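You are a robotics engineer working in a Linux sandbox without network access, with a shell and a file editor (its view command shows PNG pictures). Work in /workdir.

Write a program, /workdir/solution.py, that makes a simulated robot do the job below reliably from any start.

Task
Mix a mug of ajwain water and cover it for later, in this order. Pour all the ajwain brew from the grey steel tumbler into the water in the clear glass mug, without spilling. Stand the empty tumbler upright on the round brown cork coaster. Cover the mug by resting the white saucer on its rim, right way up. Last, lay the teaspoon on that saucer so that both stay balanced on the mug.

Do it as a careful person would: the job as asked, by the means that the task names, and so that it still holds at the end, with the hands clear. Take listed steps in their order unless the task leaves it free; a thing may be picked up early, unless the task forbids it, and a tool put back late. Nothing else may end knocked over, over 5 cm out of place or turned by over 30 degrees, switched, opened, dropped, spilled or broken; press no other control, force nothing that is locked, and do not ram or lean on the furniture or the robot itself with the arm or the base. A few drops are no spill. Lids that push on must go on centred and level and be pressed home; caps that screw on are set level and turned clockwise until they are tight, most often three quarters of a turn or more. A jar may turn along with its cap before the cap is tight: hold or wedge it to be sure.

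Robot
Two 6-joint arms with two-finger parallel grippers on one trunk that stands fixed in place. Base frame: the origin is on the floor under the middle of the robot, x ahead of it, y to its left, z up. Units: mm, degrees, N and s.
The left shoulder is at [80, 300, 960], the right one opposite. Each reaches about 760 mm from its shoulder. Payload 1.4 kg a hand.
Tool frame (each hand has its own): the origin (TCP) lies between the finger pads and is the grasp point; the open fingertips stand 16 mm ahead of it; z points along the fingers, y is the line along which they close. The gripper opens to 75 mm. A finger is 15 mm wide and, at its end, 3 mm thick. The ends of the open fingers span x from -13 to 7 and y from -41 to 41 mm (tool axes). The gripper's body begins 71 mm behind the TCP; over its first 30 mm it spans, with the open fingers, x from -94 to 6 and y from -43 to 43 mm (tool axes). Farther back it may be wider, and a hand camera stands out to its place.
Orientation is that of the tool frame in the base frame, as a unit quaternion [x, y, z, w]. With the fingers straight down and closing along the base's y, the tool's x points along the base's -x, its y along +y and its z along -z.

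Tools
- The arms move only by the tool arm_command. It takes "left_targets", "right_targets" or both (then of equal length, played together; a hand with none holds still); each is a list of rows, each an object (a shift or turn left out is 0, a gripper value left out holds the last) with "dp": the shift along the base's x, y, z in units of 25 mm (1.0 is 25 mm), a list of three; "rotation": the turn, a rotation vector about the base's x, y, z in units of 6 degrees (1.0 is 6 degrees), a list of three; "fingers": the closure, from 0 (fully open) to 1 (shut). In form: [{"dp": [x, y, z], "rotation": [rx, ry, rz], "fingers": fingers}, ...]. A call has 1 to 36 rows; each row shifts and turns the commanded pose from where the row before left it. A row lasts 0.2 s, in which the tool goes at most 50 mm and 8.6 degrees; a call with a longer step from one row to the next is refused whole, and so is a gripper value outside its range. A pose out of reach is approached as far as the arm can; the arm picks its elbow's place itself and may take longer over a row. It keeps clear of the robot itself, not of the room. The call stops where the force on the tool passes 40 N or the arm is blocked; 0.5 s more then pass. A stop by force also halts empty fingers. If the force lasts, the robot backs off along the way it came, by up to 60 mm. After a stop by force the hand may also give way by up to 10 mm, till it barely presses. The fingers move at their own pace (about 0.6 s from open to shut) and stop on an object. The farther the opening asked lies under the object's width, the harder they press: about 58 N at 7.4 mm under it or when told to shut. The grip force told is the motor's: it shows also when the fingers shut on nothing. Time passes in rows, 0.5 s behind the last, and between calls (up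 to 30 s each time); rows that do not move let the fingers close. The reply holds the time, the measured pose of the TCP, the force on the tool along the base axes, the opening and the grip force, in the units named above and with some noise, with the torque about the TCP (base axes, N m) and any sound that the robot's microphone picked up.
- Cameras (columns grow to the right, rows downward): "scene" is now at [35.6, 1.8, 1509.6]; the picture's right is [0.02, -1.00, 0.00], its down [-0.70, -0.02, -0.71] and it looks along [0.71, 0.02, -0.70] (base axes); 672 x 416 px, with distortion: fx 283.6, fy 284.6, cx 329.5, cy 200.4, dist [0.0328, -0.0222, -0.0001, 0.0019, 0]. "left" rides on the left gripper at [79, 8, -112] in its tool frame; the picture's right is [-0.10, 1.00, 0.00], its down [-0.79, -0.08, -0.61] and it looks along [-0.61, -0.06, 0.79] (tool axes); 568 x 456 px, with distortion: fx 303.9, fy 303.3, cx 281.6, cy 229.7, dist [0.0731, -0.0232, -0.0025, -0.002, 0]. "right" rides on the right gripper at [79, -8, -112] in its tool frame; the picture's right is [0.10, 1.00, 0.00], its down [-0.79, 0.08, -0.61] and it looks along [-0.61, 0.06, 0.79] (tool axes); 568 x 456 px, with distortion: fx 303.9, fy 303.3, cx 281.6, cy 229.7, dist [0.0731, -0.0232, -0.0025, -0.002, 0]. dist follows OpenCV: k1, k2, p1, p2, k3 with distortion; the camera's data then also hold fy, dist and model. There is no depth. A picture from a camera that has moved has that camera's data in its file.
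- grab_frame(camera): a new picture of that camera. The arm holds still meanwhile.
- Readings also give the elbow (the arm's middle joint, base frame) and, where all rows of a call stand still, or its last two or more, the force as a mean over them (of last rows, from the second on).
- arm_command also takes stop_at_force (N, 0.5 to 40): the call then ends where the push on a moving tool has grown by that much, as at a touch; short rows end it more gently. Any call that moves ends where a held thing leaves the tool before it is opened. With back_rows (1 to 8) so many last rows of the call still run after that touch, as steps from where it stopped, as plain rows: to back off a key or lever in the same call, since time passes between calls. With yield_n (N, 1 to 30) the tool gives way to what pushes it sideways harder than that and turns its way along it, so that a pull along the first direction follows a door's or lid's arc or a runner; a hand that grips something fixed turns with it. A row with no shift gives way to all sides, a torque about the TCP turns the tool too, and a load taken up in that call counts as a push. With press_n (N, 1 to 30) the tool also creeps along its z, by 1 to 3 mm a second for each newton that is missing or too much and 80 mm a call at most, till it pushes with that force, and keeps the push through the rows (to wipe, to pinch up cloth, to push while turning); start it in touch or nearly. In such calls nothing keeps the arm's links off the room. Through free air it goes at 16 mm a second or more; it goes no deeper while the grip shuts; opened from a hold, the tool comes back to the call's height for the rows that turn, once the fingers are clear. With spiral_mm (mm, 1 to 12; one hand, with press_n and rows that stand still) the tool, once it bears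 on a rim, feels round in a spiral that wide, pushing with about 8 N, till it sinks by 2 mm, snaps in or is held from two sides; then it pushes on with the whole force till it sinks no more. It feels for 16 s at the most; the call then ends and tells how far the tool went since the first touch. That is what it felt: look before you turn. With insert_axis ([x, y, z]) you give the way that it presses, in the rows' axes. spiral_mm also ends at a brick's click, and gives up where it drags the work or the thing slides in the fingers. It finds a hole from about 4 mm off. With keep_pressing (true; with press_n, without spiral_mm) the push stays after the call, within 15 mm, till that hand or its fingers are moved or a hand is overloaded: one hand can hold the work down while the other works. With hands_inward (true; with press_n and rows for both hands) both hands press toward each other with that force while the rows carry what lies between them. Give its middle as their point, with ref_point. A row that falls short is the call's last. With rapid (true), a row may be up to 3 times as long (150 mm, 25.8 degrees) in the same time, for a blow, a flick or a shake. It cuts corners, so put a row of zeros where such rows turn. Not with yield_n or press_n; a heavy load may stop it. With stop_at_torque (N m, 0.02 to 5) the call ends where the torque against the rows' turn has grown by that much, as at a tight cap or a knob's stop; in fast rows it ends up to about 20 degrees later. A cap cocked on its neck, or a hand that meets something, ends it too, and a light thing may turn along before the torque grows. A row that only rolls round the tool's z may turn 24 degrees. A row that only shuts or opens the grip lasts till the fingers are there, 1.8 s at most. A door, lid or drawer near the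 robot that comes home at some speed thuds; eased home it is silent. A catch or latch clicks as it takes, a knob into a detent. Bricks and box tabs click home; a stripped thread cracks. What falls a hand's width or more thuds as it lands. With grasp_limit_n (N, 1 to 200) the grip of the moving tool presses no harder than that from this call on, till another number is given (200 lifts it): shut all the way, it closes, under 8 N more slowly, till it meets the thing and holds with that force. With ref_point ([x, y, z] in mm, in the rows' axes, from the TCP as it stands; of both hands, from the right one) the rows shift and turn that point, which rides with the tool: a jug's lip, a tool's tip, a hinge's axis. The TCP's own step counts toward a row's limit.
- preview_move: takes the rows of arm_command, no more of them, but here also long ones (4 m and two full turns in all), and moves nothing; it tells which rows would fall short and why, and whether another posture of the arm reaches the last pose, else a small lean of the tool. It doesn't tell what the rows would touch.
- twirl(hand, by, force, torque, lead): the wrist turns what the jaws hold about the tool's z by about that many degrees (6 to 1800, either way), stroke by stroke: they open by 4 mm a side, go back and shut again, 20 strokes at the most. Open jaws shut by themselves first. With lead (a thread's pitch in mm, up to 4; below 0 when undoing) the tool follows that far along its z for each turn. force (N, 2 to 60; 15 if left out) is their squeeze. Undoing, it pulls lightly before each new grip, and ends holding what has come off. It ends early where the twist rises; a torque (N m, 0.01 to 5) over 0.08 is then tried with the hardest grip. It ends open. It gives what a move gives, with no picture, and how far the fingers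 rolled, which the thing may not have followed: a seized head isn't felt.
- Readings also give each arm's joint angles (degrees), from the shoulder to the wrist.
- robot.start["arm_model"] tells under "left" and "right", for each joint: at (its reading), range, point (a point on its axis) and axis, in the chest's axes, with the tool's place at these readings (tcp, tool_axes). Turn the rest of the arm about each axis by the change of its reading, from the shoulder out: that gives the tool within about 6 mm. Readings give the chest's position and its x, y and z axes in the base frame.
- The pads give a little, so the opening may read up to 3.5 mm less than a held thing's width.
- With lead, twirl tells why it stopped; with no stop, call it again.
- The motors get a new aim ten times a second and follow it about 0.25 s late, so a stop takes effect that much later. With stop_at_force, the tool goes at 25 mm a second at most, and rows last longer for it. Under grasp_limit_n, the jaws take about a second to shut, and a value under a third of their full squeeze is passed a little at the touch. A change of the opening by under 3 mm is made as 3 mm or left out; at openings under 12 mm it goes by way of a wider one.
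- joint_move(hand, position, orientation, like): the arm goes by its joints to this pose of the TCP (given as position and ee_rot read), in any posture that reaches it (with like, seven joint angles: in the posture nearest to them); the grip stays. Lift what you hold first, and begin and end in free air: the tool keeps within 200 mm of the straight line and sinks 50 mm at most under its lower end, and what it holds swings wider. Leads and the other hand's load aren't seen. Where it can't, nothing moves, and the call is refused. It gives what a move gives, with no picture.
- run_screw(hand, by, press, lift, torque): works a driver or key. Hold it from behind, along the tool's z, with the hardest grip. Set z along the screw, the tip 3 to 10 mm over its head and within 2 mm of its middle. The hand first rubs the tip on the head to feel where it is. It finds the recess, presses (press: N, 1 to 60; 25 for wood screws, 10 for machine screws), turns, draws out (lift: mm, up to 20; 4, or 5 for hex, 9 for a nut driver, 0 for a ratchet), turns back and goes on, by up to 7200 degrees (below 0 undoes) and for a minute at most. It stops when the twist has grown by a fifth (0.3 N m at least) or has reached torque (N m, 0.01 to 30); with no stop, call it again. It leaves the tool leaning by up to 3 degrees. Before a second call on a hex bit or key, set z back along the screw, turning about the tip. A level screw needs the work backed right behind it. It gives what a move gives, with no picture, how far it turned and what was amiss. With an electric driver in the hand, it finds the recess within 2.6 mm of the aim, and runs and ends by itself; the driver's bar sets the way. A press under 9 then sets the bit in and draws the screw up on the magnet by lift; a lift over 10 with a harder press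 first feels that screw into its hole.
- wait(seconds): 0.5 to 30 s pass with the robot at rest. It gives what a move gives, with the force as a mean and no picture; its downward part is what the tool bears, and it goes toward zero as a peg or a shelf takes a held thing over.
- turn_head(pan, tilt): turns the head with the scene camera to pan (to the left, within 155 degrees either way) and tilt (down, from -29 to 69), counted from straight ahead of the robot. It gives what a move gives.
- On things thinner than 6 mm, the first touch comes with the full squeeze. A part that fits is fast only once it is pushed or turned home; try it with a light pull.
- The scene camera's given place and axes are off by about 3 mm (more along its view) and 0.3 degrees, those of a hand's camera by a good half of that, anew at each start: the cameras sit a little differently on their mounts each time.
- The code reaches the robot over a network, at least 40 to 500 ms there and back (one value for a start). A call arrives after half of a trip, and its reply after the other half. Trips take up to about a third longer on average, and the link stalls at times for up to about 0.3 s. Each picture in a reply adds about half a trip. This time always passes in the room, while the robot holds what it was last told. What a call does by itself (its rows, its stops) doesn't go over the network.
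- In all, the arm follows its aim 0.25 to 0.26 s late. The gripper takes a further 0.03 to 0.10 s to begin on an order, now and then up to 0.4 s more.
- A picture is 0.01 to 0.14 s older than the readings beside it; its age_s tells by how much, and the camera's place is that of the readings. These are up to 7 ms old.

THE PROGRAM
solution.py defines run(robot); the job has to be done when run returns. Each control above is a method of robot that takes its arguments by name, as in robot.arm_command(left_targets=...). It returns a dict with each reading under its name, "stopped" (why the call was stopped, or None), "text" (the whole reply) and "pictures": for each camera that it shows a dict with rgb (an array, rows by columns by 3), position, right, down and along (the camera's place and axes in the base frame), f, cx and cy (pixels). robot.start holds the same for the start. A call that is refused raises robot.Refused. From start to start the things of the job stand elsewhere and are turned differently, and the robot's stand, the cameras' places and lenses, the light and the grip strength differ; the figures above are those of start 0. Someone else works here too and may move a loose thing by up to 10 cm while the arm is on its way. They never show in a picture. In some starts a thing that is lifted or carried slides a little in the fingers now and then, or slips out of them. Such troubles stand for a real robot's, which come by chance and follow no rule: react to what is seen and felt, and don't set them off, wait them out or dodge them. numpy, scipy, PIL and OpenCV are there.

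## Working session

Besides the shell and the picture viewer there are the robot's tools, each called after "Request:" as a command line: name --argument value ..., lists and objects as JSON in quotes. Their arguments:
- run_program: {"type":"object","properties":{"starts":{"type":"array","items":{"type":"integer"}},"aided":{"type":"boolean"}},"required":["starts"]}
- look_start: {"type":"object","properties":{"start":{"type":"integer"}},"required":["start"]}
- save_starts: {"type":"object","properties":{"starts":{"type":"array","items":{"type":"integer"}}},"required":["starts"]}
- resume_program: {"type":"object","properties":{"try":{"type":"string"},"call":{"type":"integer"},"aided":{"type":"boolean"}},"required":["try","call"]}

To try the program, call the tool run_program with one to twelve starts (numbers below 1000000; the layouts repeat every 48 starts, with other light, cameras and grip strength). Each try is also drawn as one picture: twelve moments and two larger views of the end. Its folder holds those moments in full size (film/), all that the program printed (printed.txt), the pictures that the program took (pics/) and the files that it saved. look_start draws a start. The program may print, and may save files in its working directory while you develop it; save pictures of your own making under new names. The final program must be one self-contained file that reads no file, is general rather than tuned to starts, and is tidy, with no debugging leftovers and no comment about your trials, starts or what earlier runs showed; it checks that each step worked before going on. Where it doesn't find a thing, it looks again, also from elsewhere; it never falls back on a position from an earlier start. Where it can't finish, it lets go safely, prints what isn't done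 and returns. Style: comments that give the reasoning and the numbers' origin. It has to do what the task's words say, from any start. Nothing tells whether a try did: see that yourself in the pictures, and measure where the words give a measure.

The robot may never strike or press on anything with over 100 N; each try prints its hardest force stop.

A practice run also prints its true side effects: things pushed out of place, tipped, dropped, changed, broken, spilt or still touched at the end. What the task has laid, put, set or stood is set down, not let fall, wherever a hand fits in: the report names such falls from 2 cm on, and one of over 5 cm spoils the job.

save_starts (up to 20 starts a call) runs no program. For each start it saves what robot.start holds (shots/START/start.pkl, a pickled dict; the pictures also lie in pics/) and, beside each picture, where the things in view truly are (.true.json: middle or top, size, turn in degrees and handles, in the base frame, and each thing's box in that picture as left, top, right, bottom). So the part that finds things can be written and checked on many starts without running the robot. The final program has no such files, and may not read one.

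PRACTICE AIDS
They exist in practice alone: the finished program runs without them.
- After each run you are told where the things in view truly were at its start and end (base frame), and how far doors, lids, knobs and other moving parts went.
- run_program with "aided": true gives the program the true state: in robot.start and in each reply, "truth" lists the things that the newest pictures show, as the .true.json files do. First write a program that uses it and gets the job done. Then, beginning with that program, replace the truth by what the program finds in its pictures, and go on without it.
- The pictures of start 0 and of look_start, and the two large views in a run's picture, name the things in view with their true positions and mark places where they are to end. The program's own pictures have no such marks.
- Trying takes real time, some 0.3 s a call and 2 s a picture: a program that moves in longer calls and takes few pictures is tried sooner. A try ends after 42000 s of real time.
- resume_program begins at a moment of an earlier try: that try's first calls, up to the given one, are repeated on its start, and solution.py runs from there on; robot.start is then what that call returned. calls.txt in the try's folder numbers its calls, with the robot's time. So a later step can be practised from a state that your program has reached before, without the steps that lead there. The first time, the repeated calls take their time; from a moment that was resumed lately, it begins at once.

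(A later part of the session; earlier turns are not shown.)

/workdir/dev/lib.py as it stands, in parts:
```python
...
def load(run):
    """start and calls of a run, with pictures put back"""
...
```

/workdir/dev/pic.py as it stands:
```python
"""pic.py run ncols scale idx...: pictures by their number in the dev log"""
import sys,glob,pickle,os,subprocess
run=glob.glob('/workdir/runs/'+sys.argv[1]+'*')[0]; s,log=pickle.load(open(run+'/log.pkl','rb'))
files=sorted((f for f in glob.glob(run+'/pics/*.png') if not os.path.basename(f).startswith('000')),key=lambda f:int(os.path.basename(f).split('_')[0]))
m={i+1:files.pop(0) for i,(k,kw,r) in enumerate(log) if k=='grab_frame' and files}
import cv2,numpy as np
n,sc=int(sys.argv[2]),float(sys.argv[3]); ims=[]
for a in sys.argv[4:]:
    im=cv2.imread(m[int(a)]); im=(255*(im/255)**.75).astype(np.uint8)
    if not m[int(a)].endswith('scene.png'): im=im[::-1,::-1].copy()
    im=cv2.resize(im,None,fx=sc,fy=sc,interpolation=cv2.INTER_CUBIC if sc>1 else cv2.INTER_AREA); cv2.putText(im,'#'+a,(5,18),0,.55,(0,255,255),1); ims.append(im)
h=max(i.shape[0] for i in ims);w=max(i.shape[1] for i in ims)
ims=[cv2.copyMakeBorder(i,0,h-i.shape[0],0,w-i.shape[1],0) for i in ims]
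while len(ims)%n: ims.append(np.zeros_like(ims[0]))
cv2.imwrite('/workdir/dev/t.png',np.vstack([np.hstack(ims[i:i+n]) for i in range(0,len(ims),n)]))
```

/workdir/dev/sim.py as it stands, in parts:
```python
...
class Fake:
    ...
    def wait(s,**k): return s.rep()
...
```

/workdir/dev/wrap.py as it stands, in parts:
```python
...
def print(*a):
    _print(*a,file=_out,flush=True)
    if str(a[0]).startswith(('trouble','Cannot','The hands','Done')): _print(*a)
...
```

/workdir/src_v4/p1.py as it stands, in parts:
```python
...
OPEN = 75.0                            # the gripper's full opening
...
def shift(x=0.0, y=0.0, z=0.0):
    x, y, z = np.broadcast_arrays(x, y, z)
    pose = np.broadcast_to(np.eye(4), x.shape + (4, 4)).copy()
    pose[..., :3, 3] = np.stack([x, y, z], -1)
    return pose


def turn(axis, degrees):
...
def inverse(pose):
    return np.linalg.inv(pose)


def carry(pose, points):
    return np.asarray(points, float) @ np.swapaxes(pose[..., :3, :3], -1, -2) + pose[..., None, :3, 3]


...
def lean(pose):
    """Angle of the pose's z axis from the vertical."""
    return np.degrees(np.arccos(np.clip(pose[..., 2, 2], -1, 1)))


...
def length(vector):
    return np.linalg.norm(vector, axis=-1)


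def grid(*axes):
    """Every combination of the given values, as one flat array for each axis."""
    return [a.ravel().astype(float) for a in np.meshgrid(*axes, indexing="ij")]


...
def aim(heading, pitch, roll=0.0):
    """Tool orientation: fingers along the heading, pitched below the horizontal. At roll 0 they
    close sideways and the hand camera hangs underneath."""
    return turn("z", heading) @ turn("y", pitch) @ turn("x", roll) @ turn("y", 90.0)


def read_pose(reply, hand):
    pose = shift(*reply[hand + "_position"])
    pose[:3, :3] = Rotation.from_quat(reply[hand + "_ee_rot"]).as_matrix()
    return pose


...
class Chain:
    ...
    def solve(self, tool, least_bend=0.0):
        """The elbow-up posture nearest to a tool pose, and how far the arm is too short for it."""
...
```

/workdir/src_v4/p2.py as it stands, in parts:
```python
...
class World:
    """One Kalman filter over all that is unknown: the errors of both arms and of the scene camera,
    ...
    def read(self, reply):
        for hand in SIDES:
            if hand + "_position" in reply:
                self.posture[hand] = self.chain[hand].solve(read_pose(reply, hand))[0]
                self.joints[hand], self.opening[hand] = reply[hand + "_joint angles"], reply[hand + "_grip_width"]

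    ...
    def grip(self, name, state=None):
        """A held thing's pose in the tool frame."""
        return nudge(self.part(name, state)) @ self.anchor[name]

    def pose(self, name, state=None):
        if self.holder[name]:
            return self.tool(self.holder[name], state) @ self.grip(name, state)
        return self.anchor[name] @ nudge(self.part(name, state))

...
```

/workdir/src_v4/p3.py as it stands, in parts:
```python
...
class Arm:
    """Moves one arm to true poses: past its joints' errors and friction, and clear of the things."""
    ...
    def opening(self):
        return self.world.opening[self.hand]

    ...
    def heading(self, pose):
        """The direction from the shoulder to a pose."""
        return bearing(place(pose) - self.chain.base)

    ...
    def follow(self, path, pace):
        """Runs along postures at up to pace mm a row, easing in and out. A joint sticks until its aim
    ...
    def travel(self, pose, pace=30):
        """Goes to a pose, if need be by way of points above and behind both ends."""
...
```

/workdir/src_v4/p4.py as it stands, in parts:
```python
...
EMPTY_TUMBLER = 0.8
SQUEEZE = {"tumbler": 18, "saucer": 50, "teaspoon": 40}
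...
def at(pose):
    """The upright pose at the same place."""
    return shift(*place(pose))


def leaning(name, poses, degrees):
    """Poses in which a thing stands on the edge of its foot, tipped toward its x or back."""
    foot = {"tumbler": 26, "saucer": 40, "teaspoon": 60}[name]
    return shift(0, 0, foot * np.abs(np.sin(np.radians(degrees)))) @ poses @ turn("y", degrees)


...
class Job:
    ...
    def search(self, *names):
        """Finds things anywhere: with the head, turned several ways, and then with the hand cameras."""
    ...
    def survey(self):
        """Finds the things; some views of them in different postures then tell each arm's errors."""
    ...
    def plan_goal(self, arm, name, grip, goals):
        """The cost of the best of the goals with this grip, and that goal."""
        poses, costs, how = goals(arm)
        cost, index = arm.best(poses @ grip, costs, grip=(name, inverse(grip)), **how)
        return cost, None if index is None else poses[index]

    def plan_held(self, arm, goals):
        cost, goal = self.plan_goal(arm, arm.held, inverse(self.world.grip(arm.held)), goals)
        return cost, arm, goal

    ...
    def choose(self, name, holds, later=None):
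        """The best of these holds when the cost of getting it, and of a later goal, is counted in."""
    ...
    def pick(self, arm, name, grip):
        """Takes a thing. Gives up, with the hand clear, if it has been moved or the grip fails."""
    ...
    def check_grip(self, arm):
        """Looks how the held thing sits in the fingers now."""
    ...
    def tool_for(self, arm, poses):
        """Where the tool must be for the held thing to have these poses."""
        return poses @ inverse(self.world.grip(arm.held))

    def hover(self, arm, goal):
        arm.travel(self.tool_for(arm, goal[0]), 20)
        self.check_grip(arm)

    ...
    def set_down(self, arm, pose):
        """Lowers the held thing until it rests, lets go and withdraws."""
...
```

```bash
cd /workdir/dev; cat > c12.py <<'EOF'
from lib import *
run,lo,hi,h=sys.argv[1],int(sys.argv[2]),int(sys.argv[3]),sys.argv[4]
s,log=pickle.load(open(glob.glob('/workdir/runs/'+run+'*')[0]+'/log.pkl','rb'))
for n in range(lo,hi+1):
    k,kw,r=log[n-1]
    if isinstance(r,dict) and h+'_position' in r:
        t=[t for t in r.get('truth',[]) if t['name']=='steel tumbler']
        T=read_pose(r,h); rel=carry(inverse(T),[t[0]['centre']])[0].round() if t and k=='grab_frame' else ''
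        print(n,k[:5],r['clock'],'w',r[h+'_grip_width'],'f',r[h+'_grip_force'],'F',r[h+'_wrist_force'],np.array(r[h+'_position']).round(),(t[0]['centre'],t[0]['tilt']) if t and k=='grab_frame' else '',rel)
EOF
python c12.py 017_start30 39 58 left; python c12.py 017_start24 72 107 right; python pic.py 017_start30 3 0.75 44 48 51 53 55 59
```

```text
40 arm_c 107.9 w 66.8 f 14.3 F [-1.4, 1.7, -0.1] [452.  72. 973.]  
42 arm_c 110.4 w 66.7 f 14.6 F [1.5, -0.9, -4.4] [ 453.   72. 1007.]  
45 arm_c 114.7 w 66.7 f 14.6 F [-4.0, 1.8, -2.2] [ 458.   21. 1014.]  
50 arm_c 122.8 w 66.7 f 14.2 F [-6.5, 1.0, -3.3] [ 560.   29. 1055.]  
52 arm_c 127.9 w 66.7 f 13.8 F [-5.1, 0.9, -2.7] [ 569.   41. 1058.]  
54 arm_c 135.4 w 66.6 f 16.3 F [-6.8, 0.1, -2.0] [ 579.   56. 1069.]  
56 arm_c 140.0 w 38.6 f 0.1 F [1.5, 0.0, 0.7] [ 579.   59. 1071.]  
57 arm_c 142.0 w 38.7 f 0.1 F [0.3, -0.3, -0.3] [ 579.   59. 1071.]  
58 arm_c 145.6 w 38.7 f 0.2 F [5.0, -0.8, 0.6] [ 554.  106. 1099.]  
73 arm_c 169.4 w 64.9 f 16.5 F [-3.0, -1.6, -0.4] [ 499. -118.  981.]  
75 arm_c 172.1 w 64.7 f 15.0 F [-0.8, 0.3, -4.6] [ 498. -117. 1013.]  
78 arm_c 178.9 w 63.7 f 16.6 F [-4.9, -3.3, -1.8] [ 575.   56. 1024.]  
84 arm_c 188.1 w 63.7 f 16.6 F [-7.0, -1.9, -2.9] [ 671.   48. 1059.]  
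87 arm_c 193.9 w 63.7 f 17.0 F [1.1, 0.9, 1.3] [ 680.   37. 1057.]  
90 arm_c 201.7 w 63.6 f 15.2 F [-8.4, -1.9, -1.1] [ 684.   24. 1069.]  
93 arm_c 209.6 w 63.4 f 15.0 F [1.7, 1.5, 0.7] [ 692.   10. 1072.]  
96 arm_c 212.1 w 63.4 f 15.8 F [-9.3, -2.5, -2.2] [ 692.   10. 1078.]  
97 wait 215.7 w 63.4 f 15.4 F [-9.9, -1.8, -2.2] [ 692.   10. 1078.]  
98 arm_c 222.0 w 59.8 f 15.9 F [9.6, 3.5, 1.1] [ 670.   51. 1048.]  
99 arm_c 228.2 w 59.8 f 16.6 F [5.4, 3.4, -1.2] [ 574.   54. 1019.]  
103 arm_c 238.6 w 59.8 f 15.4 F [-5.4, -2.3, -1.8] [ 505.   90. 1010.]  
106 arm_c 242.9 w 29.2 f 0.1 F [6.1, 3.2, 1.2] [504.  93. 990.]  
107 arm_c 243.9 w 30.2 f 0.1 F [1.6, 0.9, 0.4] [505.  93. 990.]  
```

View /workdir/dev/t.png

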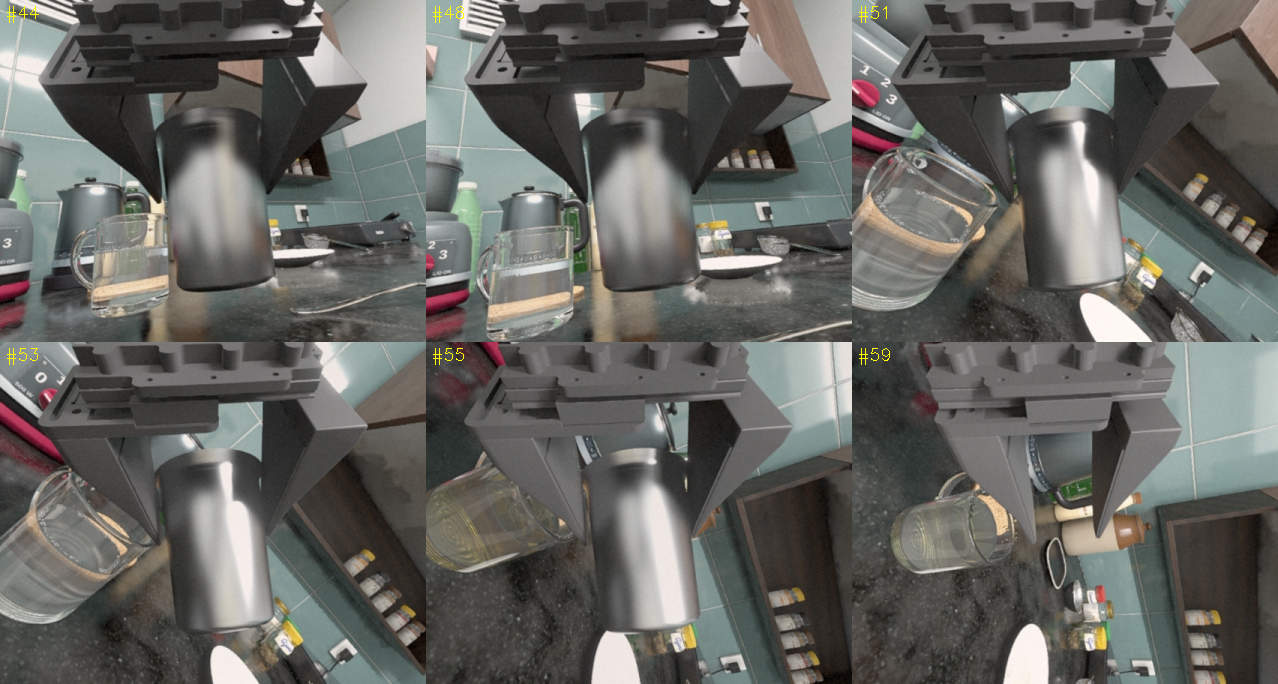

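```bash
cd /workdir/dev; cat > c13.py <<'EOF'
from lib import *
for run in sorted(glob.glob('/workdir/runs/01[3-9]*')+glob.glob('/workdir/runs/02*')):
    if len(sys.argv)>1 and sys.argv[1] not in run: continue
    if not os.path.exists(run+'/snap.pkl'): continue
    sn=pickle.load(open(run+'/snap.pkl','rb')); s,log=pickle.load(open(run+'/log.pkl','rb'))
    w=World(s); rows=[]; prev=None; eps=[]
    for n,(cam,d) in sorted(sn.items()):
        w.__dict__.update(d); h=w.holder.get('tumbler')
        if h:
            g=inverse(w.grip('tumbler')); tip=carry(g,[[0,0,16]])[0]; dirn=g[:2,2]/length(g[:2,2])
            if prev!=h: eps.append([h[0]])
            eps[-1].append((n,w.opening[h],tip[:2]@dirn,tip[2],lean(g)-90))
        prev=h
    for e in eps:
        r=e[1:]; ix=sorted({0,min(1,len(r)-1),len(r)//2,len(r)-1})
        print(os.path.basename(run)[:3]+'_'+run.split('start')[-1],e[0],' | '.join('#%d w%.1f d%.0f h%.0f p%.0f'%r[i] for i in ix))
EOF
python c13.py; python pic.py 017_start24 4 0.56 77 79 85 91 94 100 104 105
```

```text
013_0 l #43 w64.4 d4 h57 p18 | #45 w64.4 d2 h56 p14 | #53 w64.3 d1 h58 p11 | #64 w64.3 d1 h59 p15
013_2 l #43 w68.2 d5 h51 p25 | #45 w68.2 d3 h50 p23 | #53 w67.9 d2 h53 p24 | #67 w67.9 d0 h51 p24
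013_3 l #43 w65.9 d5 h51 p25 | #45 w65.9 d4 h49 p18 | #53 w65.9 d6 h53 p15 | #63 w61.8 d-4 h45 p19
014_1 l #50 w64.2 d3 h52 p22 | #52 w64.2 d1 h53 p19 | #62 w64.2 d-1 h55 p16 | #75 w63.5 d-1 h54 p19
014_14 r #51 w64.1 d3 h52 p22 | #53 w64.1 d1 h51 p18 | #62 w64.0 d2 h51 p17 | #74 w63.4 d0 h49 p17
014_22 r #55 w66.6 d3 h57 p18 | #57 w66.6 d-1 h55 p18 | #66 w64.2 d2 h55 p10 | #78 w64.2 d2 h56 p10
014_25 r #50 w64.4 d3 h57 p18 | #52 w64.4 d4 h57 p18 | #90 w64.4 d4 h57 p14 | #128 w64.4 d4 h57 p15
014_3 l #45 w63.7 d3 h52 p22 | #47 w63.7 d1 h48 p20 | #56 w62.9 d-1 h48 p23 | #68 w62.9 d-2 h47 p21
014_33 l #45 w69.9 d3 h57 p18 | #47 w69.9 d5 h58 p18 | #56 w68.4 d6 h59 p17 | #68 w68.2 d-1 h57 p25
015_22 r #55 w66.6 d3 h57 p18 | #57 w66.6 d-0 h56 p16 | #67 w64.5 d3 h56 p10 | #80 w63.4 d1 h55 p10
015_24 l #49 w64.0 d3 h52 p22 | #51 w64.0 d0 h50 p20
015_24 r #79 w64.4 d3 h57 p18 | #81 w63.3 d0 h55 p16 | #89 w62.9 d-1 h54 p8 | #102 w62.7 d-1 h55 p10
015_24 l #130 w67.0 d3 h63 p20 | #132 w67.0 d-1 h60 p18 | #133 w67.0 d-1 h60 p18 | #134 w67.0 d-1 h60 p18
015_25 r #47 w63.6 d3 h52 p22 | #49 w63.6 d4 h50 p21 | #58 w63.6 d4 h50 p19 | #72 w63.6 d3 h49 p22
015_30 l #45 w63.6 d3 h52 p22 | #47 w63.6 d0 h49 p22 | #54 w63.1 d-3 h48 p19 | #66 w62.8 d-1 h50 p20
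015_34 l #46 w64.0 d3 h52 p22 | #48 w64.0 d2 h50 p20 | #57 w64.0 d2 h52 p18 | #70 w63.7 d1 h50 p20
015_40 r #47 w67.3 d3 h52 p22 | #49 w64.4 d3 h52 p22 | #56 w64.4 d1 h57 p14 | #70 w62.6 d-1 h59 p10
015_40 l #99 w67.3 d4 h64 p14 | #102 w67.3 d3 h64 p11 | #103 w67.3 d3 h64 p11 | #105 w67.3 d4 h64 p8
016_22 r #55 w67.1 d3 h58 p19 | #57 w67.1 d-0 h57 p18 | #65 w65.0 d3 h57 p9 | #79 w64.0 d0 h53 p11
016_24 l #46 w65.3 d3 h52 p22 | #47 w65.3 d3 h52 p22 | #49 w64.7 d3 h52 p22 | #50 w64.7 d3 h52 p22
016_24 r #85 w64.4 d3 h58 p19 | #87 w63.4 d0 h53 p17 | #93 w63.4 d-2 h52 p13 | #105 w63.3 d-1 h53 p11
016_25 r #49 w63.6 d3 h52 p22 | #51 w63.6 d3 h51 p22 | #58 w63.6 d3 h51 p19 | #70 w63.6 d3 h50 p22
016_25 r #100 w68.8 d3 h68 p16 | #103 w68.5 d4 h68 p14 | #104 w68.5 d4 h68 p12 | #105 w68.5 d4 h68 p12
016_30 l #45 w63.7 d3 h52 p22 | #47 w63.7 d1 h50 p21 | #53 w63.7 d1 h50 p21 | #67 w62.1 d-3 h49 p19
016_30 l #94 w65.5 d3 h68 p16 | #95 w65.5 d3 h68 p16 | #98 w64.4 d0 h76 p3 | #100 w64.4 d-2 h71 p-0
016_34 l #47 w64.0 d3 h52 p22 | #49 w64.0 d1 h50 p20 | #56 w64.0 d5 h50 p19 | #71 w64.0 d1 h52 p16
016_34 l #108 w64.7 d3 h68 p16 | #110 w64.7 d1 h65 p10 | #111 w64.7 d1 h65 p7 | #112 w64.7 d1 h65 p7
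016_40 r #49 w67.3 d3 h52 p22 | #51 w64.1 d3 h51 p21 | #52 w64.1 d3 h53 p14 | #54 w64.1 d3 h53 p13
016_40 r #77 w64.1 d3 h52 p22 | #79 w64.1 d1 h51 p20 | #86 w64.1 d-0 h53 p20 | #98 w60.8 d5 h40 p17
016_40 l #127 w67.3 d3 h68 p16 | #129 w67.3 d2 h65 p13 | #130 w67.3 d1 h64 p14 | #131 w67.3 d1 h64 p14
017_19 l #48 w64.2 d3 h52 p22 | #51 w64.2 d2 h51 p19 | #79 w63.9 d3 h52 p20 | #109 w63.9 d2 h53 p19
017_24 l #46 w63.6 d3 h52 p22 | #49 w63.6 d-1 h50 p21
017_24 r #77 w64.7 d3 h58 p19 | #79 w63.7 d3 h55 p14 | #89 w63.7 d3 h55 p14 | #105 w59.8 d3 h55 p14
017_25 r #49 w63.6 d3 h52 p22 | #51 w63.6 d2 h48 p23 | #58 w63.6 d1 h49 p20 | #71 w63.3 d2 h48 p23
017_25 r #97 w71.0 d3 h65 p24 | #100 w71.0 d1 h68 p23 | #101 w71.0 d2 h68 p23 | #102 w71.0 d2 h68 p23
017_30 l #44 w66.7 d3 h52 p22 | #46 w66.7 d2 h52 p21 | #49 w66.7 d2 h52 p21 | #55 w66.6 d1 h53 p18
017_34 l #48 w63.7 d3 h52 p22 | #50 w63.7 d0 h50 p20 | #57 w63.4 d2 h51 p13 | #69 w62.4 d1 h47 p14
017_34 l #97 w67.1 d3 h68 p16 | #99 w67.1 d-0 h65 p14 | #100 w67.1 d-1 h64 p13 | #101 w67.1 d-1 h64 p13
017_40 r #47 w67.0 d3 h52 p22 | #49 w67.0 d7 h53 p14 | #56 w67.0 d8 h55 p12 | #69 w66.6 d8 h57 p11
017_40 l #116 w65.2 d3 h68 p16 | #118 w64.1 d2 h66 p8 | #122 w64.1 d-1 h65 p5 | #139 w59.0 d-2 h65 p5
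```

View /workdir/dev/t.png

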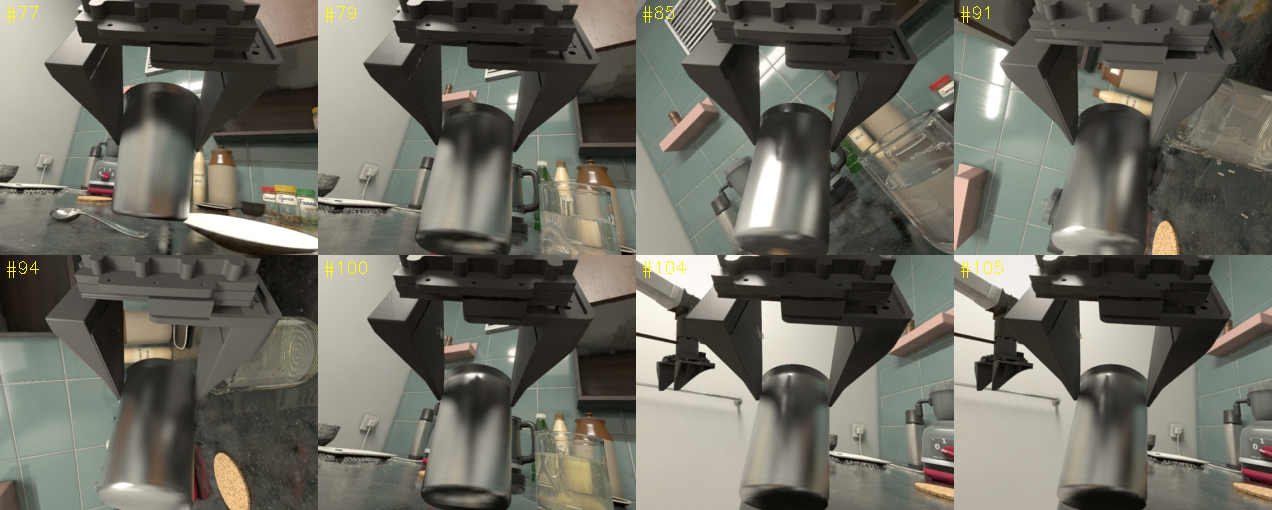

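```bash
cd /workdir/dev; cat > exp_grip.py <<'EOF'
# ---- grip experiment
CONFIGS=[(28,40,11,18,18),(28,40,11,18,45),(28,40,7,18,18),(28,40,7,45,45),(22,58,12,45,45),(31,30,10,18,45),(22,58,12,18,18)]
def _state(job,arm,tag):
    w=job.world; job.check_grip(arm); g=inverse(w.grip('tumbler')); tip=carry(g,[[0,0,16]])[0]; dirn=g[:2,2]/length(g[:2,2])
    t=[t for t in job.robot.truth if t['name']=='steel tumbler']
    return '%s w%.1f d%.0f h%.0f p%.0f%s'%(tag,arm.opening,tip[:2]@dirn,tip[2],lean(g)-90,' t%d'%t[0]['tilt'] if t and tag!='90' else '')
def _exp(robot):
    job=Job(robot); w=job.world; job.survey(); f=open('exp.txt','w')
    home=at(w.pose('tumbler'))
    k=int(abs(robot.start['left_position'][0])*10)%len(CONFIGS)
    for p,h,back,f1,f2 in CONFIGS[k:]+CONFIGS[:k]:
        name='tumbler'; grip=shift(-back,0,h)@aim(0,p); job.search(name)
        cost,arm,_=job.choose(name,[(job.plan_goal(a,name,grip,job.over_mug)[0],a,grip) for a in job.arms.values()])
        o='%s '%((p,h,back,f1,f2),)
        if arm is None: _print(o,'unreachable',file=f); continue
        try:
            SQUEEZE[name]=f1; fg=Arm.fingers
            def fing(s,opening,**k):
                nonlocal o
                fg(s,opening,**k)
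                if opening==0:
                    o+='w%.1f '%s.opening
                    if f2!=f1: fg(s,0,grasp_limit_n=f2); o+='w%.1f '%s.opening
            Arm.fingers=fing
            for _ in range(3):
                if not arm.held: job.pick(arm,name,grip)
            Arm.fingers=fg
            o+='| '+_state(job,arm,'up')
            goal=job.plan_held(arm,job.over_mug)[2]; arm.travel(job.tool_for(arm,goal[0]),20); o+=' | '+_state(job,arm,'at')
            mv=lambda poses,pace: arm.follow(arm.solve(job.tool_for(arm,poses))[0],pace)
            mv(goal[:6],14); job.check_grip(arm); mv(goal[6:9],5); job.check_grip(arm); mv(goal[9:],5); job.weight[name]=w.load[arm.hand]=EMPTY_TUMBLER; robot.wait(seconds=3)
            o+=' | '+_state(job,arm,'90'); mv(goal[::-1],16); o+=' | '+_state(job,arm,'back')
            sw,tip=grid(np.arange(-60,61,10),[0,4,8,12,16]); down=leaning(name,home@turn('z',arm.heading(home)+sw),tip)
            goal=job.plan_held(arm,lambda a:(np.stack([shift(0,0,25)@down,down],1),np.abs(sw)/6+4*tip,dict(room=20,opening=OPEN)))[2]
            job.hover(arm,goal); o+=' | '+_state(job,arm,'home'); job.set_down(arm,goal[-1])
        except Trouble as e:
            o+=' TROUBLE %s'%e; _print(o,file=f,flush=True); break
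        _print(o,file=f,flush=True)
_run=_exp
EOF
cd ..; cat src/p1.py src/p2.py src/p3.py src/p4.py dev/wrap.py dev/wrap2.py dev/exp_grip.py > solution.py; python -c "import ast;ast.parse(open('solution.py').read())"
```

```text
(no output)
```

Request:
run_program --starts '[30,40,2]' --aided true

```text
start 30: the program ran to its end; ended at 726 s after 363 calls; force stops 0; side effects: none; picture: runs/018_start30/film.png
truly, at the start (base frame, mm): steel tumbler middle [463.0, 68.0, 957.0], turned -178.0 degrees; glass mug middle [632.0, 90.0, 955.0], turned 54.0 degrees; coaster middle [761.0, 57.0, 913.0], turned -86.0 degrees; saucer middle [650.0, -198.0, 920.0], turned 116.0 degrees; rim of the glass mug top [623.0, 78.0, 1000.0], turned -138.0 degrees; teaspoon middle [438.0, -63.0, 918.0], turned -125.0 degrees; kitchen scale tare button middle [628.0, 459.0, 929.0], slid to -0.0 (shut 0.0, open 2.0)
truly, at the end (base frame, mm): steel tumbler middle [467.0, 67.0, 957.0], turned -176.0 degrees; glass mug middle [632.0, 90.0, 955.0], turned 54.0 degrees; coaster middle [761.0, 57.0, 913.0], turned -87.0 degrees; saucer middle [650.0, -198.0, 920.0], turned 116.0 degrees; rim of the glass mug top [623.0, 78.0, 1000.0], turned -138.0 degrees; teaspoon middle [438.0, -63.0, 918.0], turned -125.0 degrees; grinder dial middle [802.0, 231.0, 982.0], turned to 0.0 degrees (shut 0.0, open 144.0); kitchen scale tare button middle [628.0, 459.0, 929.0], slid to -0.0 (shut 0.0, open 2.0); kettle switch middle [843.0, 52.0, 948.0], turned to 0.0 degrees (shut 0.0, open 14.0)
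truly, parts that move: kitchen scale tare button slides from 0 (shut) to 2 (open) mm: -0 at the start, -0 to -0 on the way, -0 at the end; grinder dial turns from 0 (shut) to 144 (open) degrees: 0 at the start, 0 to 0 on the way, 0 at the end; kettle switch turns from 0 (shut) to 14 (open) degrees: 0 at the start, 0 to 0 on the way, 0 at the end; kettle lid turns from 0 (shut) to 82 (open) degrees: -0 at the start, -0 to -0 on the way, -0 at the end; narrow unit drawer slides from 0 (shut) to 475 (open) mm: 0 at the start, 0 to 0 on the way, 0 at the end; left counter cupboard door turns from 0 (shut) to 108 (open) degrees: 0 at the start, 0 to 0 on the way, 0 at the end

start 40: the program ran to its end; ended at 793 s after 374 calls; force stops 0; side effects: none; picture: runs/018_start40/film.png
truly, at the start (base frame, mm): steel tumbler middle [460.0, 161.0, 957.0], turned 8.0 degrees; glass mug middle [592.0, 30.0, 955.0], turned 84.0 degrees; coaster middle [765.0, 27.0, 913.0], turned -138.0 degrees; saucer middle [644.0, -145.0, 920.0], turned -9.0 degrees; rim of the glass mug top [591.0, 15.0, 1000.0], turned -108.0 degrees; teaspoon middle [513.0, -48.0, 918.0], turned -95.0 degrees; right counter cupboard door middle [424.0, -259.0, 511.0], turned to 0.0 degrees (shut 0.0, open 108.0); kitchen scale tare button middle [678.0, 459.0, 929.0], slid to -0.0 (shut 0.0, open 2.0); left counter cupboard door middle [424.0, 139.0, 511.0], turned to 0.0 degrees (shut 0.0, open 108.0)
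truly, at the end (base frame, mm): steel tumbler middle [461.0, 168.0, 957.0], turned 10.0 degrees; glass mug middle [593.0, 30.0, 955.0], turned 85.0 degrees; coaster middle [765.0, 27.0, 913.0], turned -138.0 degrees; saucer middle [644.0, -145.0, 920.0], turned -9.0 degrees; rim of the glass mug top [591.0, 15.0, 1000.0], turned -107.0 degrees; teaspoon middle [513.0, -48.0, 918.0], turned -95.0 degrees; kitchen scale tare button middle [678.0, 459.0, 929.0], slid to -0.0 (shut 0.0, open 2.0)
truly, parts that move: right counter cupboard door turns from 0 (shut) to 108 (open) degrees: 0 at the start, 0 to 0 on the way, 0 at the end; kitchen scale tare button slides from 0 (shut) to 2 (open) mm: -0 at the start, -0 to -0 on the way, -0 at the end; left counter cupboard door turns from 0 (shut) to 108 (open) degrees: 0 at the start, 0 to 0 on the way, 0 at the end; grinder dial turns from 0 (shut) to 144 (open) degrees: 0 at the start, 0 to 0 on the way, 0 at the end; kettle switch turns from 0 (shut) to 14 (open) degrees: 0 at the start, 0 to 0 on the way, 0 at the end; kettle lid turns from 0 (shut) to 82 (open) degrees: -0 at the start, -0 to -0 on the way, -0 at the end

start 2: the program ran to its end; ended at 743 s after 373 calls; force stops 0; side effects: none; picture: runs/018_start2/film.png
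truly, at the start (base frame, mm): steel tumbler middle [456.0, 103.0, 957.0], turned -33.0 degrees; glass mug middle [614.0, 52.0, 955.0], turned 166.0 degrees; coaster middle [687.0, 206.0, 913.0], turned -61.0 degrees; saucer middle [633.0, -233.0, 920.0], turned 139.0 degrees; rim of the glass mug top [629.0, 48.0, 1000.0], turned -26.0 degrees; teaspoon middle [377.0, -146.0, 918.0], turned -58.0 degrees; narrow unit drawer middle [574.0, -610.0, 781.0], slid to 0.0 (shut 0.0, open 475.0)
truly, at the end (base frame, mm): steel tumbler middle [461.0, 101.0, 957.0], turned -54.0 degrees; glass mug middle [616.0, 52.0, 955.0], turned 164.0 degrees; coaster middle [687.0, 206.0, 913.0], turned -61.0 degrees; saucer middle [633.0, -233.0, 920.0], turned 139.0 degrees; rim of the glass mug top [630.0, 48.0, 1000.0], turned -28.0 degrees; teaspoon middle [377.0, -146.0, 918.0], turned -58.0 degrees; grinder dial middle [802.0, 281.0, 982.0], turned to 0.0 degrees (shut 0.0, open 144.0); kitchen scale tare button middle [628.0, 509.0, 929.0], slid to -0.0 (shut 0.0, open 2.0); left counter cupboard door middle [374.0, 189.0, 511.0], turned to 0.0 degrees (shut 0.0, open 108.0)
truly, parts that move: narrow unit drawer slides from 0 (shut) to 475 (open) mm: 0 at the start, 0 to 0 on the way, 0 at the end; kitchen scale tare button slides from 0 (shut) to 2 (open) mm: -0 at the start, -0 to -0 on the way, -0 at the end; grinder dial turns from 0 (shut) to 144 (open) degrees: 0 at the start, 0 to 0 on the way, 0 at the end; kettle switch turns from 0 (shut) to 14 (open) degrees: 0 at the start, 0 to 0 on the way, 0 at the end; kettle lid turns from 0 (shut) to 82 (open) degrees: -0 at the start, -0 to -0 on the way, -0 at the end; left counter cupboard door turns from 0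 (shut) to 108 (open) degrees: 0 at the start, 0 to 0 on the way, 0 at the end
```

```bash
cd /workdir; for r in runs/018*; do echo $r; cat $r/exp.txt; done
```

```text
runs/018_start2
(28, 40, 7, 18, 18) w65.5 | up w65.5 d7 h30 p27 t3 | at w65.5 d8 h29 p28 t1 | 90 w65.5 d13 h30 p29 | back w65.5 d9 h31 p29 t3 | home w64.8 d6 h30 p28 t3
(28, 40, 7, 45, 45) w67.0 | up w67.0 d9 h29 p30 t0 | at w67.0 d8 h30 p30 t2 | 90 w66.7 d8 h29 p31 | back w66.7 d9 h30 p30 t3 | home w66.7 d9 h29 p30 t2
(22, 58, 12, 45, 45) w67.2 | up w67.2 d1 h50 p22 t0 | at w67.2 d1 h50 p23 t1 | 90 w67.2 d2 h50 p22 | back w67.2 d1 h51 p22 t1 | home w67.2 d0 h50 p22 t0
(31, 30, 10, 18, 45) w65.0 w65.0 | up w65.0 d5 h20 p32 t0 | at w65.0 d8 h19 p32 t2 | 90 w64.8 d6 h19 p34 | back w64.8 d7 h20 p32 t3 | home w64.8 d5 h20 p33 t1
(22, 58, 12, 18, 18) w67.7 | up w67.7 d2 h51 p21 t1 | at w67.7 d3 h52 p21 t1 | 90 w67.7 d4 h51 p21 | back w67.7 d2 h52 p22 t1 | home w67.7 d2 h51 p21 t0
(28, 40, 11, 18, 18) w62.4 | up w62.4 d7 h31 p28 t2 | at w62.4 d6 h31 p27 t3 | 90 w62.2 d6 h32 p27 | back w62.2 d7 h32 p27 t2 | home w62.2 d5 h31 p27 t1
(28, 40, 11, 18, 45) w62.4 w62.4 | up w62.2 d3 h31 p29 t0 | at w62.2 d4 h30 p29 t2 | 90 w61.9 d6 h29 p30 | back w61.7 d6 h30 p29 t3 | home w61.7 d5 h30 p29 t3
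runs/018_start30
(31, 30, 10, 18, 45) w62.1 w61.1 | up w62.7 d4 h22 p31 t17 | at w62.7 d13 h34 p23 t17 | 90 w62.1 d9 h39 p19 | back w62.1 d12 h44 p14 t5 | home w62.1 d13 h43 p13 t9
(22, 58, 12, 18, 18) w63.6 | up w63.6 d1 h49 p20 t2 | at w63.8 d3 h58 p15 t16 | 90 w63.8 d5 h59 p10 | back w62.7 d3 h54 p2 t7 | home w62.7 d2 h53 p1 t15
(28, 40, 11, 18, 18) w61.4 | up w61.4 d4 h29 p29 t0 | at w61.4 d2 h30 p29 t2 | 90 w58.9 d0 h25 p28 | back w56.7 d0 h25 p28 t4 | home w55.6 d-8 h24 p26 t4
(28, 40, 11, 18, 45) w62.1 w61.6 | up w61.5 d3 h29 p29 t1 | at w61.5 d5 h29 p29 t2 | 90 w61.1 d5 h29 p28 | back w61.1 d4 h30 p28 t1 | home w61.1 d2 h29 p28 t2
(28, 40, 7, 18, 18) w65.8 | up w65.8 d11 h29 p30 t0 | at w65.8 d10 h29 p30 t2 | 90 w65.7 d15 h30 p26 | back w65.7 d10 h30 p30 t2 | home w65.7 d9 h30 p30 t3
(28, 40, 7, 45, 45) w65.3 | up w65.3 d10 h31 p28 t2 | at w65.1 d10 h31 p28 t2 | 90 w65.0 d10 h31 p26 | back w64.9 d11 h31 p27 t1 | home w64.9 d11 h30 p27 t3
(22, 58, 12, 45, 45) w63.1 | up w63.1 d2 h49 p19 t3 | at w63.1 d2 h50 p19 t0 | 90 w61.8 d-1 h46 p18 | back w61.8 d1 h49 p18 t1 | home w61.8 d-1 h46 p18 t5
runs/018_start40
(31, 30, 10, 18, 45) w65.9 w65.9 | up w65.9 d5 h23 p31 t1 | at w65.9 d7 h21 p34 t1 | 90 w65.5 d8 h23 p34 | back w65.5 d7 h22 p36 t3 | home w65.5 d7 h24 p32 t5
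(22, 58, 12, 18, 18) w68.8 | up w68.8 d5 h52 p22 t1 | at w68.8 d5 h52 p22 t1 | 90 w68.8 d7 h52 p21 | back w68.8 d5 h52 p23 t1 | home w68.8 d5 h52 p22 t2
(28, 40, 11, 18, 18) w65.9 | up w65.9 d8 h32 p27 t2 | at w65.9 d9 h31 p29 t1 | 90 w65.9 d11 h30 p30 | back w65.9 d7 h30 p31 t3 | home w65.9 d7 h32 p28 t5
(28, 40, 11, 18, 45) w67.3 w67.3 | up w67.3 d9 h33 p28 t2 | at w67.3 d10 h31 p32 t0 | 90 w67.0 d11 h32 p29 | back w67.0 d11 h30 p33 t1 | home w67.0 d8 h32 p29 t6
(28, 40, 7, 18, 18) w68.0 | up w68.0 d10 h32 p29 t1 | at w68.0 d13 h31 p30 t1 | 90 w68.0 d13 h30 p30 | back w68.0 d12 h31 p30 t3 | home w68.0 d10 h31 p29 t2
(28, 40, 7, 45, 45) w68.0 | up w68.0 d11 h31 p28 t1 | at w68.0 d14 h28 p33 t0 | 90 w67.7 d13 h29 p31 | back w67.7 d14 h28 p32 t3 | home w67.7 d11 h30 p29 t5
(22, 58, 12, 45, 45) w67.3 | up w67.3 d2 h50 p21 t1 | at w67.3 d2 h49 p24 t2 | 90 w67.3 d3 h50 p21 | back w67.0 d2 h49 p24 t2 | home w67.0 d2 h49 p22 t2
```

```bash
cd /workdir; awk '/PICK teaspoon/{f=1} f' runs/017_start34/dev.txt | grep -v " line \| settle" | cut -c1-170 | head -70
```

```text
PICK teaspoon right 12
     #158 scene sau+ tum+ mug+  find-tea=[-31.4  90.1]
     #159 right sau+ mug+ tea+
fetch teaspoon 10.698388141651456 8.798842002039493 False
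PICK teaspoon left 12
     #164 scene tum+  find-tea=[ 24.7 -99.8]
     #165 left  sau+ mug+ tea+
fetch teaspoon 14.147393037603052 8.781312787003088 False
PICK teaspoon right 12
     #170 scene sau+ tum+ mug+  find-tea=[-28.9  88. ]
     #171 right mug+ tea+
fetch teaspoon 10.5060080436644 8.781915978221358 False
PICK teaspoon left 12
     #176 scene tum+  find-tea=[  25.2 -102.5]
     #177 left  sau+ mug+ tea+
fetch teaspoon 14.14207614888381 8.770823552954827 False
PICK teaspoon right 12
     #182 scene sau+ tum+ mug+  find-tea=[-29.7  86.8]
     #183 right mug+ tea+
fetch teaspoon 10.496655137045076 8.770984313538321 False
PICK teaspoon left 12
     #188 scene tum+ tea+
     #189 left  sau+ mug+ tea+
     #191 scene tum+  find-tea?
     #192 left  tea+
 469 #202 jaws0   l  w 0.0 | est [392.9 -84.8 917. ] 0 yaw -66 | true [ 426 -178  918] tilt 0 yaw 107.0
 471 #204 jaws30  l  w 29.9 | est [392.9 -84.8 917. ] 0 yaw -66 | true [ 426 -178  918] tilt 0 yaw 107.0
fetch teaspoon 10.405965589045513 8.765165283005782 False
PICK teaspoon left 12
 477 #208 jaws30  l  w 29.9 | est [392.9 -84.8 917. ] 0 yaw -66 | true [ 426 -178  918] tilt 0 yaw 107.0
     #210 scene tum+  find-tea=[ 26.3 -99.9]
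     #211 left  sau+ mug+  find-tea?
fetch teaspoon 17.66080508931256 8.76483701746282 False
PICK teaspoon right 12
     #216 scene sau+ tum+ mug+  find-tea=[-30.4  88.4]
     #217 right mug+ tea+
trouble: could not get hold of the teaspoon
     #222 scene sau+ tum+ mug+ tea+
fetch teaspoon 10.49679546166751 8.762854339756476 False
PICK teaspoon left 12
     #226 scene tum+  find-tea=[ 31.5 -92.7]
     #227 left   find-tea?
fetch teaspoon 18.49079168691916 8.76235777065142 False
PICK teaspoon right 12
     #232 scene sau+ tum+ mug+  find-tea=[-31.4  93.5]
     #233 right sau+ mug+ tea- find-tea=[ 33.1 -85.8]
     #235 scene sau+ tum+ mug+  find-tea=[-31.3  82.5]
     #236 right mug+ tea- find-tea=[ 24.7 -73.6]
 574 #249 jaws0   r  w 4.9 | est [ 414.4 -170.3  917. ] 0 yaw 107 | true [ 426 -178  918] tilt 12 yaw 104.0
     #252 right sau-0.00/0 mug+0.65/1
fetch teaspoon 9.20529337533682 8.761631042920563 False
     #255 right sau+
     #256 scene sau+ mug+
     #257 right sau+
SET teaspoon [ 558.2   26.1 1017.4] lean 4 pitch 43
 599 #265 jaws30  r  w 29.9 | est [ 559.2   26.4 1016.8] 0 yaw 33 | true [ 559   18 1020] tilt 7 yaw 32.0
     #270 scene sau+ tum+ mug+
dark 0.192
     #272 scene sau+ tum+ mug+
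     #273 scene sau+ tum+ mug+
     #274 scene sau+ tum+ mug+
dark 0.193
Done.
```

```bash
cd /workdir; sed -n 13,200p runs/017_start19/dev.txt | grep -v " settle" | cut -c1-190 | awk '/SET tumbler/{s=1} /PICK teaspoon/{s=0} !s'
```

```text
fetch tumbler 22.166993730195 21.483509043218774 False
PICK tumbler left 0
     #35 scene sau+ coa+ tum+ mug+ tea+
     #36 left  tum+0.94/12 mug+
     #38 scene sau+ coa+ tum+0.72/3 mug+ tea+
     #39 left  tum+0.85/14 mug-0.58/10
 116 #42 line    l err [ 0.2 -0.3 -0.5  0.1 -0.3  0. ] w 75.0 | est [543.9 289.9 956.2] 0 | true [548 288 957] tilt 0 yaw -180.0
 119 #45 jaws0   l  w 64.2 | est [543.9 289.9 956.2] 0 | true [551 288 958] tilt 3 yaw 180.0
 122 #47 line    l err [ 0.5  0.5  1.  -0.1 -0.2  0.1] w 64.2 | est [545.4 289.7 987.3] 1 | true [551 288 988] tilt 3 yaw 180.0
     #48 left  tum+ d[-2.4  0.2  0.8 -0.3  3.1  0.5]
fetch tumbler 16.161917669978394 21.67936096118959 False
     #51 left  sau+ tum+ mug+ d[ 0.4 -1.1 -1.2  0.7  2.1 -0.1]
     #52 scene sau+ coa+ mug+
     #53 left  sau+ tum+ mug+ d[ 0.4 -0.9 -1.2  0.6  2.1 -0.1]
     #56 left  tum+ mug+0.82/29 d[ 0.5  1.5 -1.1 -0.8  0.6  0.1]
     #58 left  tum+0.74/1 mug+0.87/17 d[ 0.8  0.8 -0.8 -0.1 -1.2 -0.7]
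     #60 left  tum+ mug-0.51/1 d[-1.3 -0.3  0.4  0.3  0.2 -0.5]
     #62 left  sau+0.97/23 tum+ mug+0.88/25 d[ 2.8  1.3 -4.7 -0.8 -3.8  0.5]
   [65] arm_command stopped=stopped in row 6 (left hand): the force on the tool passed its limit at 40 N (the readings are from after the stop); the commanded pose is now the measured one 
trouble: the left arm was stopped (stopped in row 6 (left hand): the force on the tool passed its limit at 40 N (the readings are from after the stop); the commanded pose is now the measured
fetch tumbler 23.775226795680663 21.98312848702246 False
     #68 left  sau+ tum+ mug+0.72/1 d[-2.5  0.1  5.6  0.1  1.8 -0. ]
     #69 scene sau+ coa+  find-mug?
     #70 left  sau+ tum+ mug+ d[-2.4  0.1  5.8  0.1  1.8 -0. ]
     #73 left  tum+ mug+ d[-0.7 -1.6  1.2  0.4  0.3  1.2]
     #75 left  tum+ d[-0.1  0.3  0.2 -0.1 -0.9 -0.1]
     #77 left  sau+ tum+ d[ 2.1  0.2 -0.4  0.1  0.  -0.6]
     #79 left  sau+ tum+ d[ 0.2 -0.1 -0.1 -0.1  0.2  0.5]
     #84 left  sau+ tum+ mug+0.70/1 d[-0.1  0.8  0.3 -0.1  2.7 -0.8]
tint 105.87745083290974 0.012175991
trouble: the brew has not been seen to go into the mug
fetch tumbler 11.434989034586323 21.272620019211576 False
     #87 left  sau+ tum+ mug+ d[-1.6  0.3 -0.2 -0.1 -1.5 -0.1]
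     #88 scene sau+ coa+  find-mug?
     #89 left  sau+ tum+0.74/1 mug+ d[-1.4  0.2 -0.1 -0.1 -1.3 -0. ]
     #92 left  tum+ mug+ d[-0.6 -1.4  0.8  0.5 -0.5  0.6]
     #94 left  tum+ d[ 0.1  0.4  0.2 -0.3 -0.8  0.1]
     #96 left  sau+ tum+ d[ 1.4 -0.1 -0.4  0.1 -0.2 -0.1]
     #98 left  sau+ tum+ d[ 0.7  0.2 -0.3 -0.1  0.4  0. ]
     #103 left  sau+ tum+ mug+ d[-0.1  1.   0.3 -0.2  0.7 -0.8]
tint 105.89873699126268 0.014813231
fetch tumbler 0.0 0.0 False
     #106 left  coa+ tum-0.62/4
     #107 left  coa+ tum-0.65/2
     #108 scene sau+ mug+ tea+  find-coa?
     #109 left  coa+ tum+0.68/4 d[-2.  -1.5 -0.   0.5  2.4  0.9]
PICK teaspoon left 6
     #166 scene sau+0.69/0 tea+
     #167 left  sau+ mug+ tea+
     #169 scene sau+ coa+ tum+  find-tea?
     #170 left  tea+
 419 #173 line    l err [-1.1  0.8  2.2  0.6  0.2  0.1] w 29.4 | est [469.6 -24.2 917. ] 0 yaw -11 | true [466 -21 918] tilt 0 yaw -10.0
 424 #178 line    l err [ 0.6  0.5  3.5 -0.2 -0.2  0. ] w 29.7 | est [469.6 -24.2 917. ] 0 yaw -11 | true [466 -21 918] tilt 0 yaw -10.0
 426 #180 jaws0   l  w 6.2 | est [469.6 -24.2 917. ] 0 yaw -11 | true [466 -22 918] tilt 2 yaw -12.0
 429 #182 line    l err [ 0.4 -0.  -0.3  0.4  0.4 -0.1] w 6.2 | est [470.6 -24.5 946.8] 0 yaw -11 | true [466 -22 945] tilt 2 yaw -12.0
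     #183 left  sau-0.29/14 mug-0.60/13
fetch teaspoon 53.064445504663155 38.5635415331912 False
     #185 left  sau+0.97/26
     #186 scene sau+ mug+
     #187 left  sau+0.96/14
SET teaspoon [ 702.4   -8.  1035.4] lean 12 pitch 27
 442 #189 line    l err [ 3.2  0.3  6.7 -0.4 -1.   0.2] w 6.2 | est [ 704.4   -7.  1057.6] 13 yaw -25 | true [ 692   -2 1053] tilt 13 yaw -26.0
 453 #197 line    l err [-0.6 -0.3  3.  -0.1  0.   0.2] w 6.0 | est [ 700.5   -7.5 1043.3] 12 yaw -25 | true [ 693   -2 1038] tilt 11 yaw -26.0
 456 #200 jaws30  l  w 30.1 | est [ 701.8   -8.2 1016.3] 0 yaw -25 | true [ 672    8 1017] tilt 4 yaw -26.0
 460 #202 line    l err [-1.2  0.3  4.5 -0.1  0.1 -0.1] w 30.1 | est [ 701.8   -8.2 1016.3] 0 yaw -25 | true [ 672    8 1017] tilt 4 yaw -26.0
     #205 scene sau+ coa+ tum+ mug+ MOVED saucer [ 2. -2.  0.]
dark 0.220
     #207 scene sau+ coa+ tum+ mug+
     #208 scene sau+ coa+ tum+ mug+
     #209 scene sau+ coa+ tum+ mug+
dark 0.219
Done.
```

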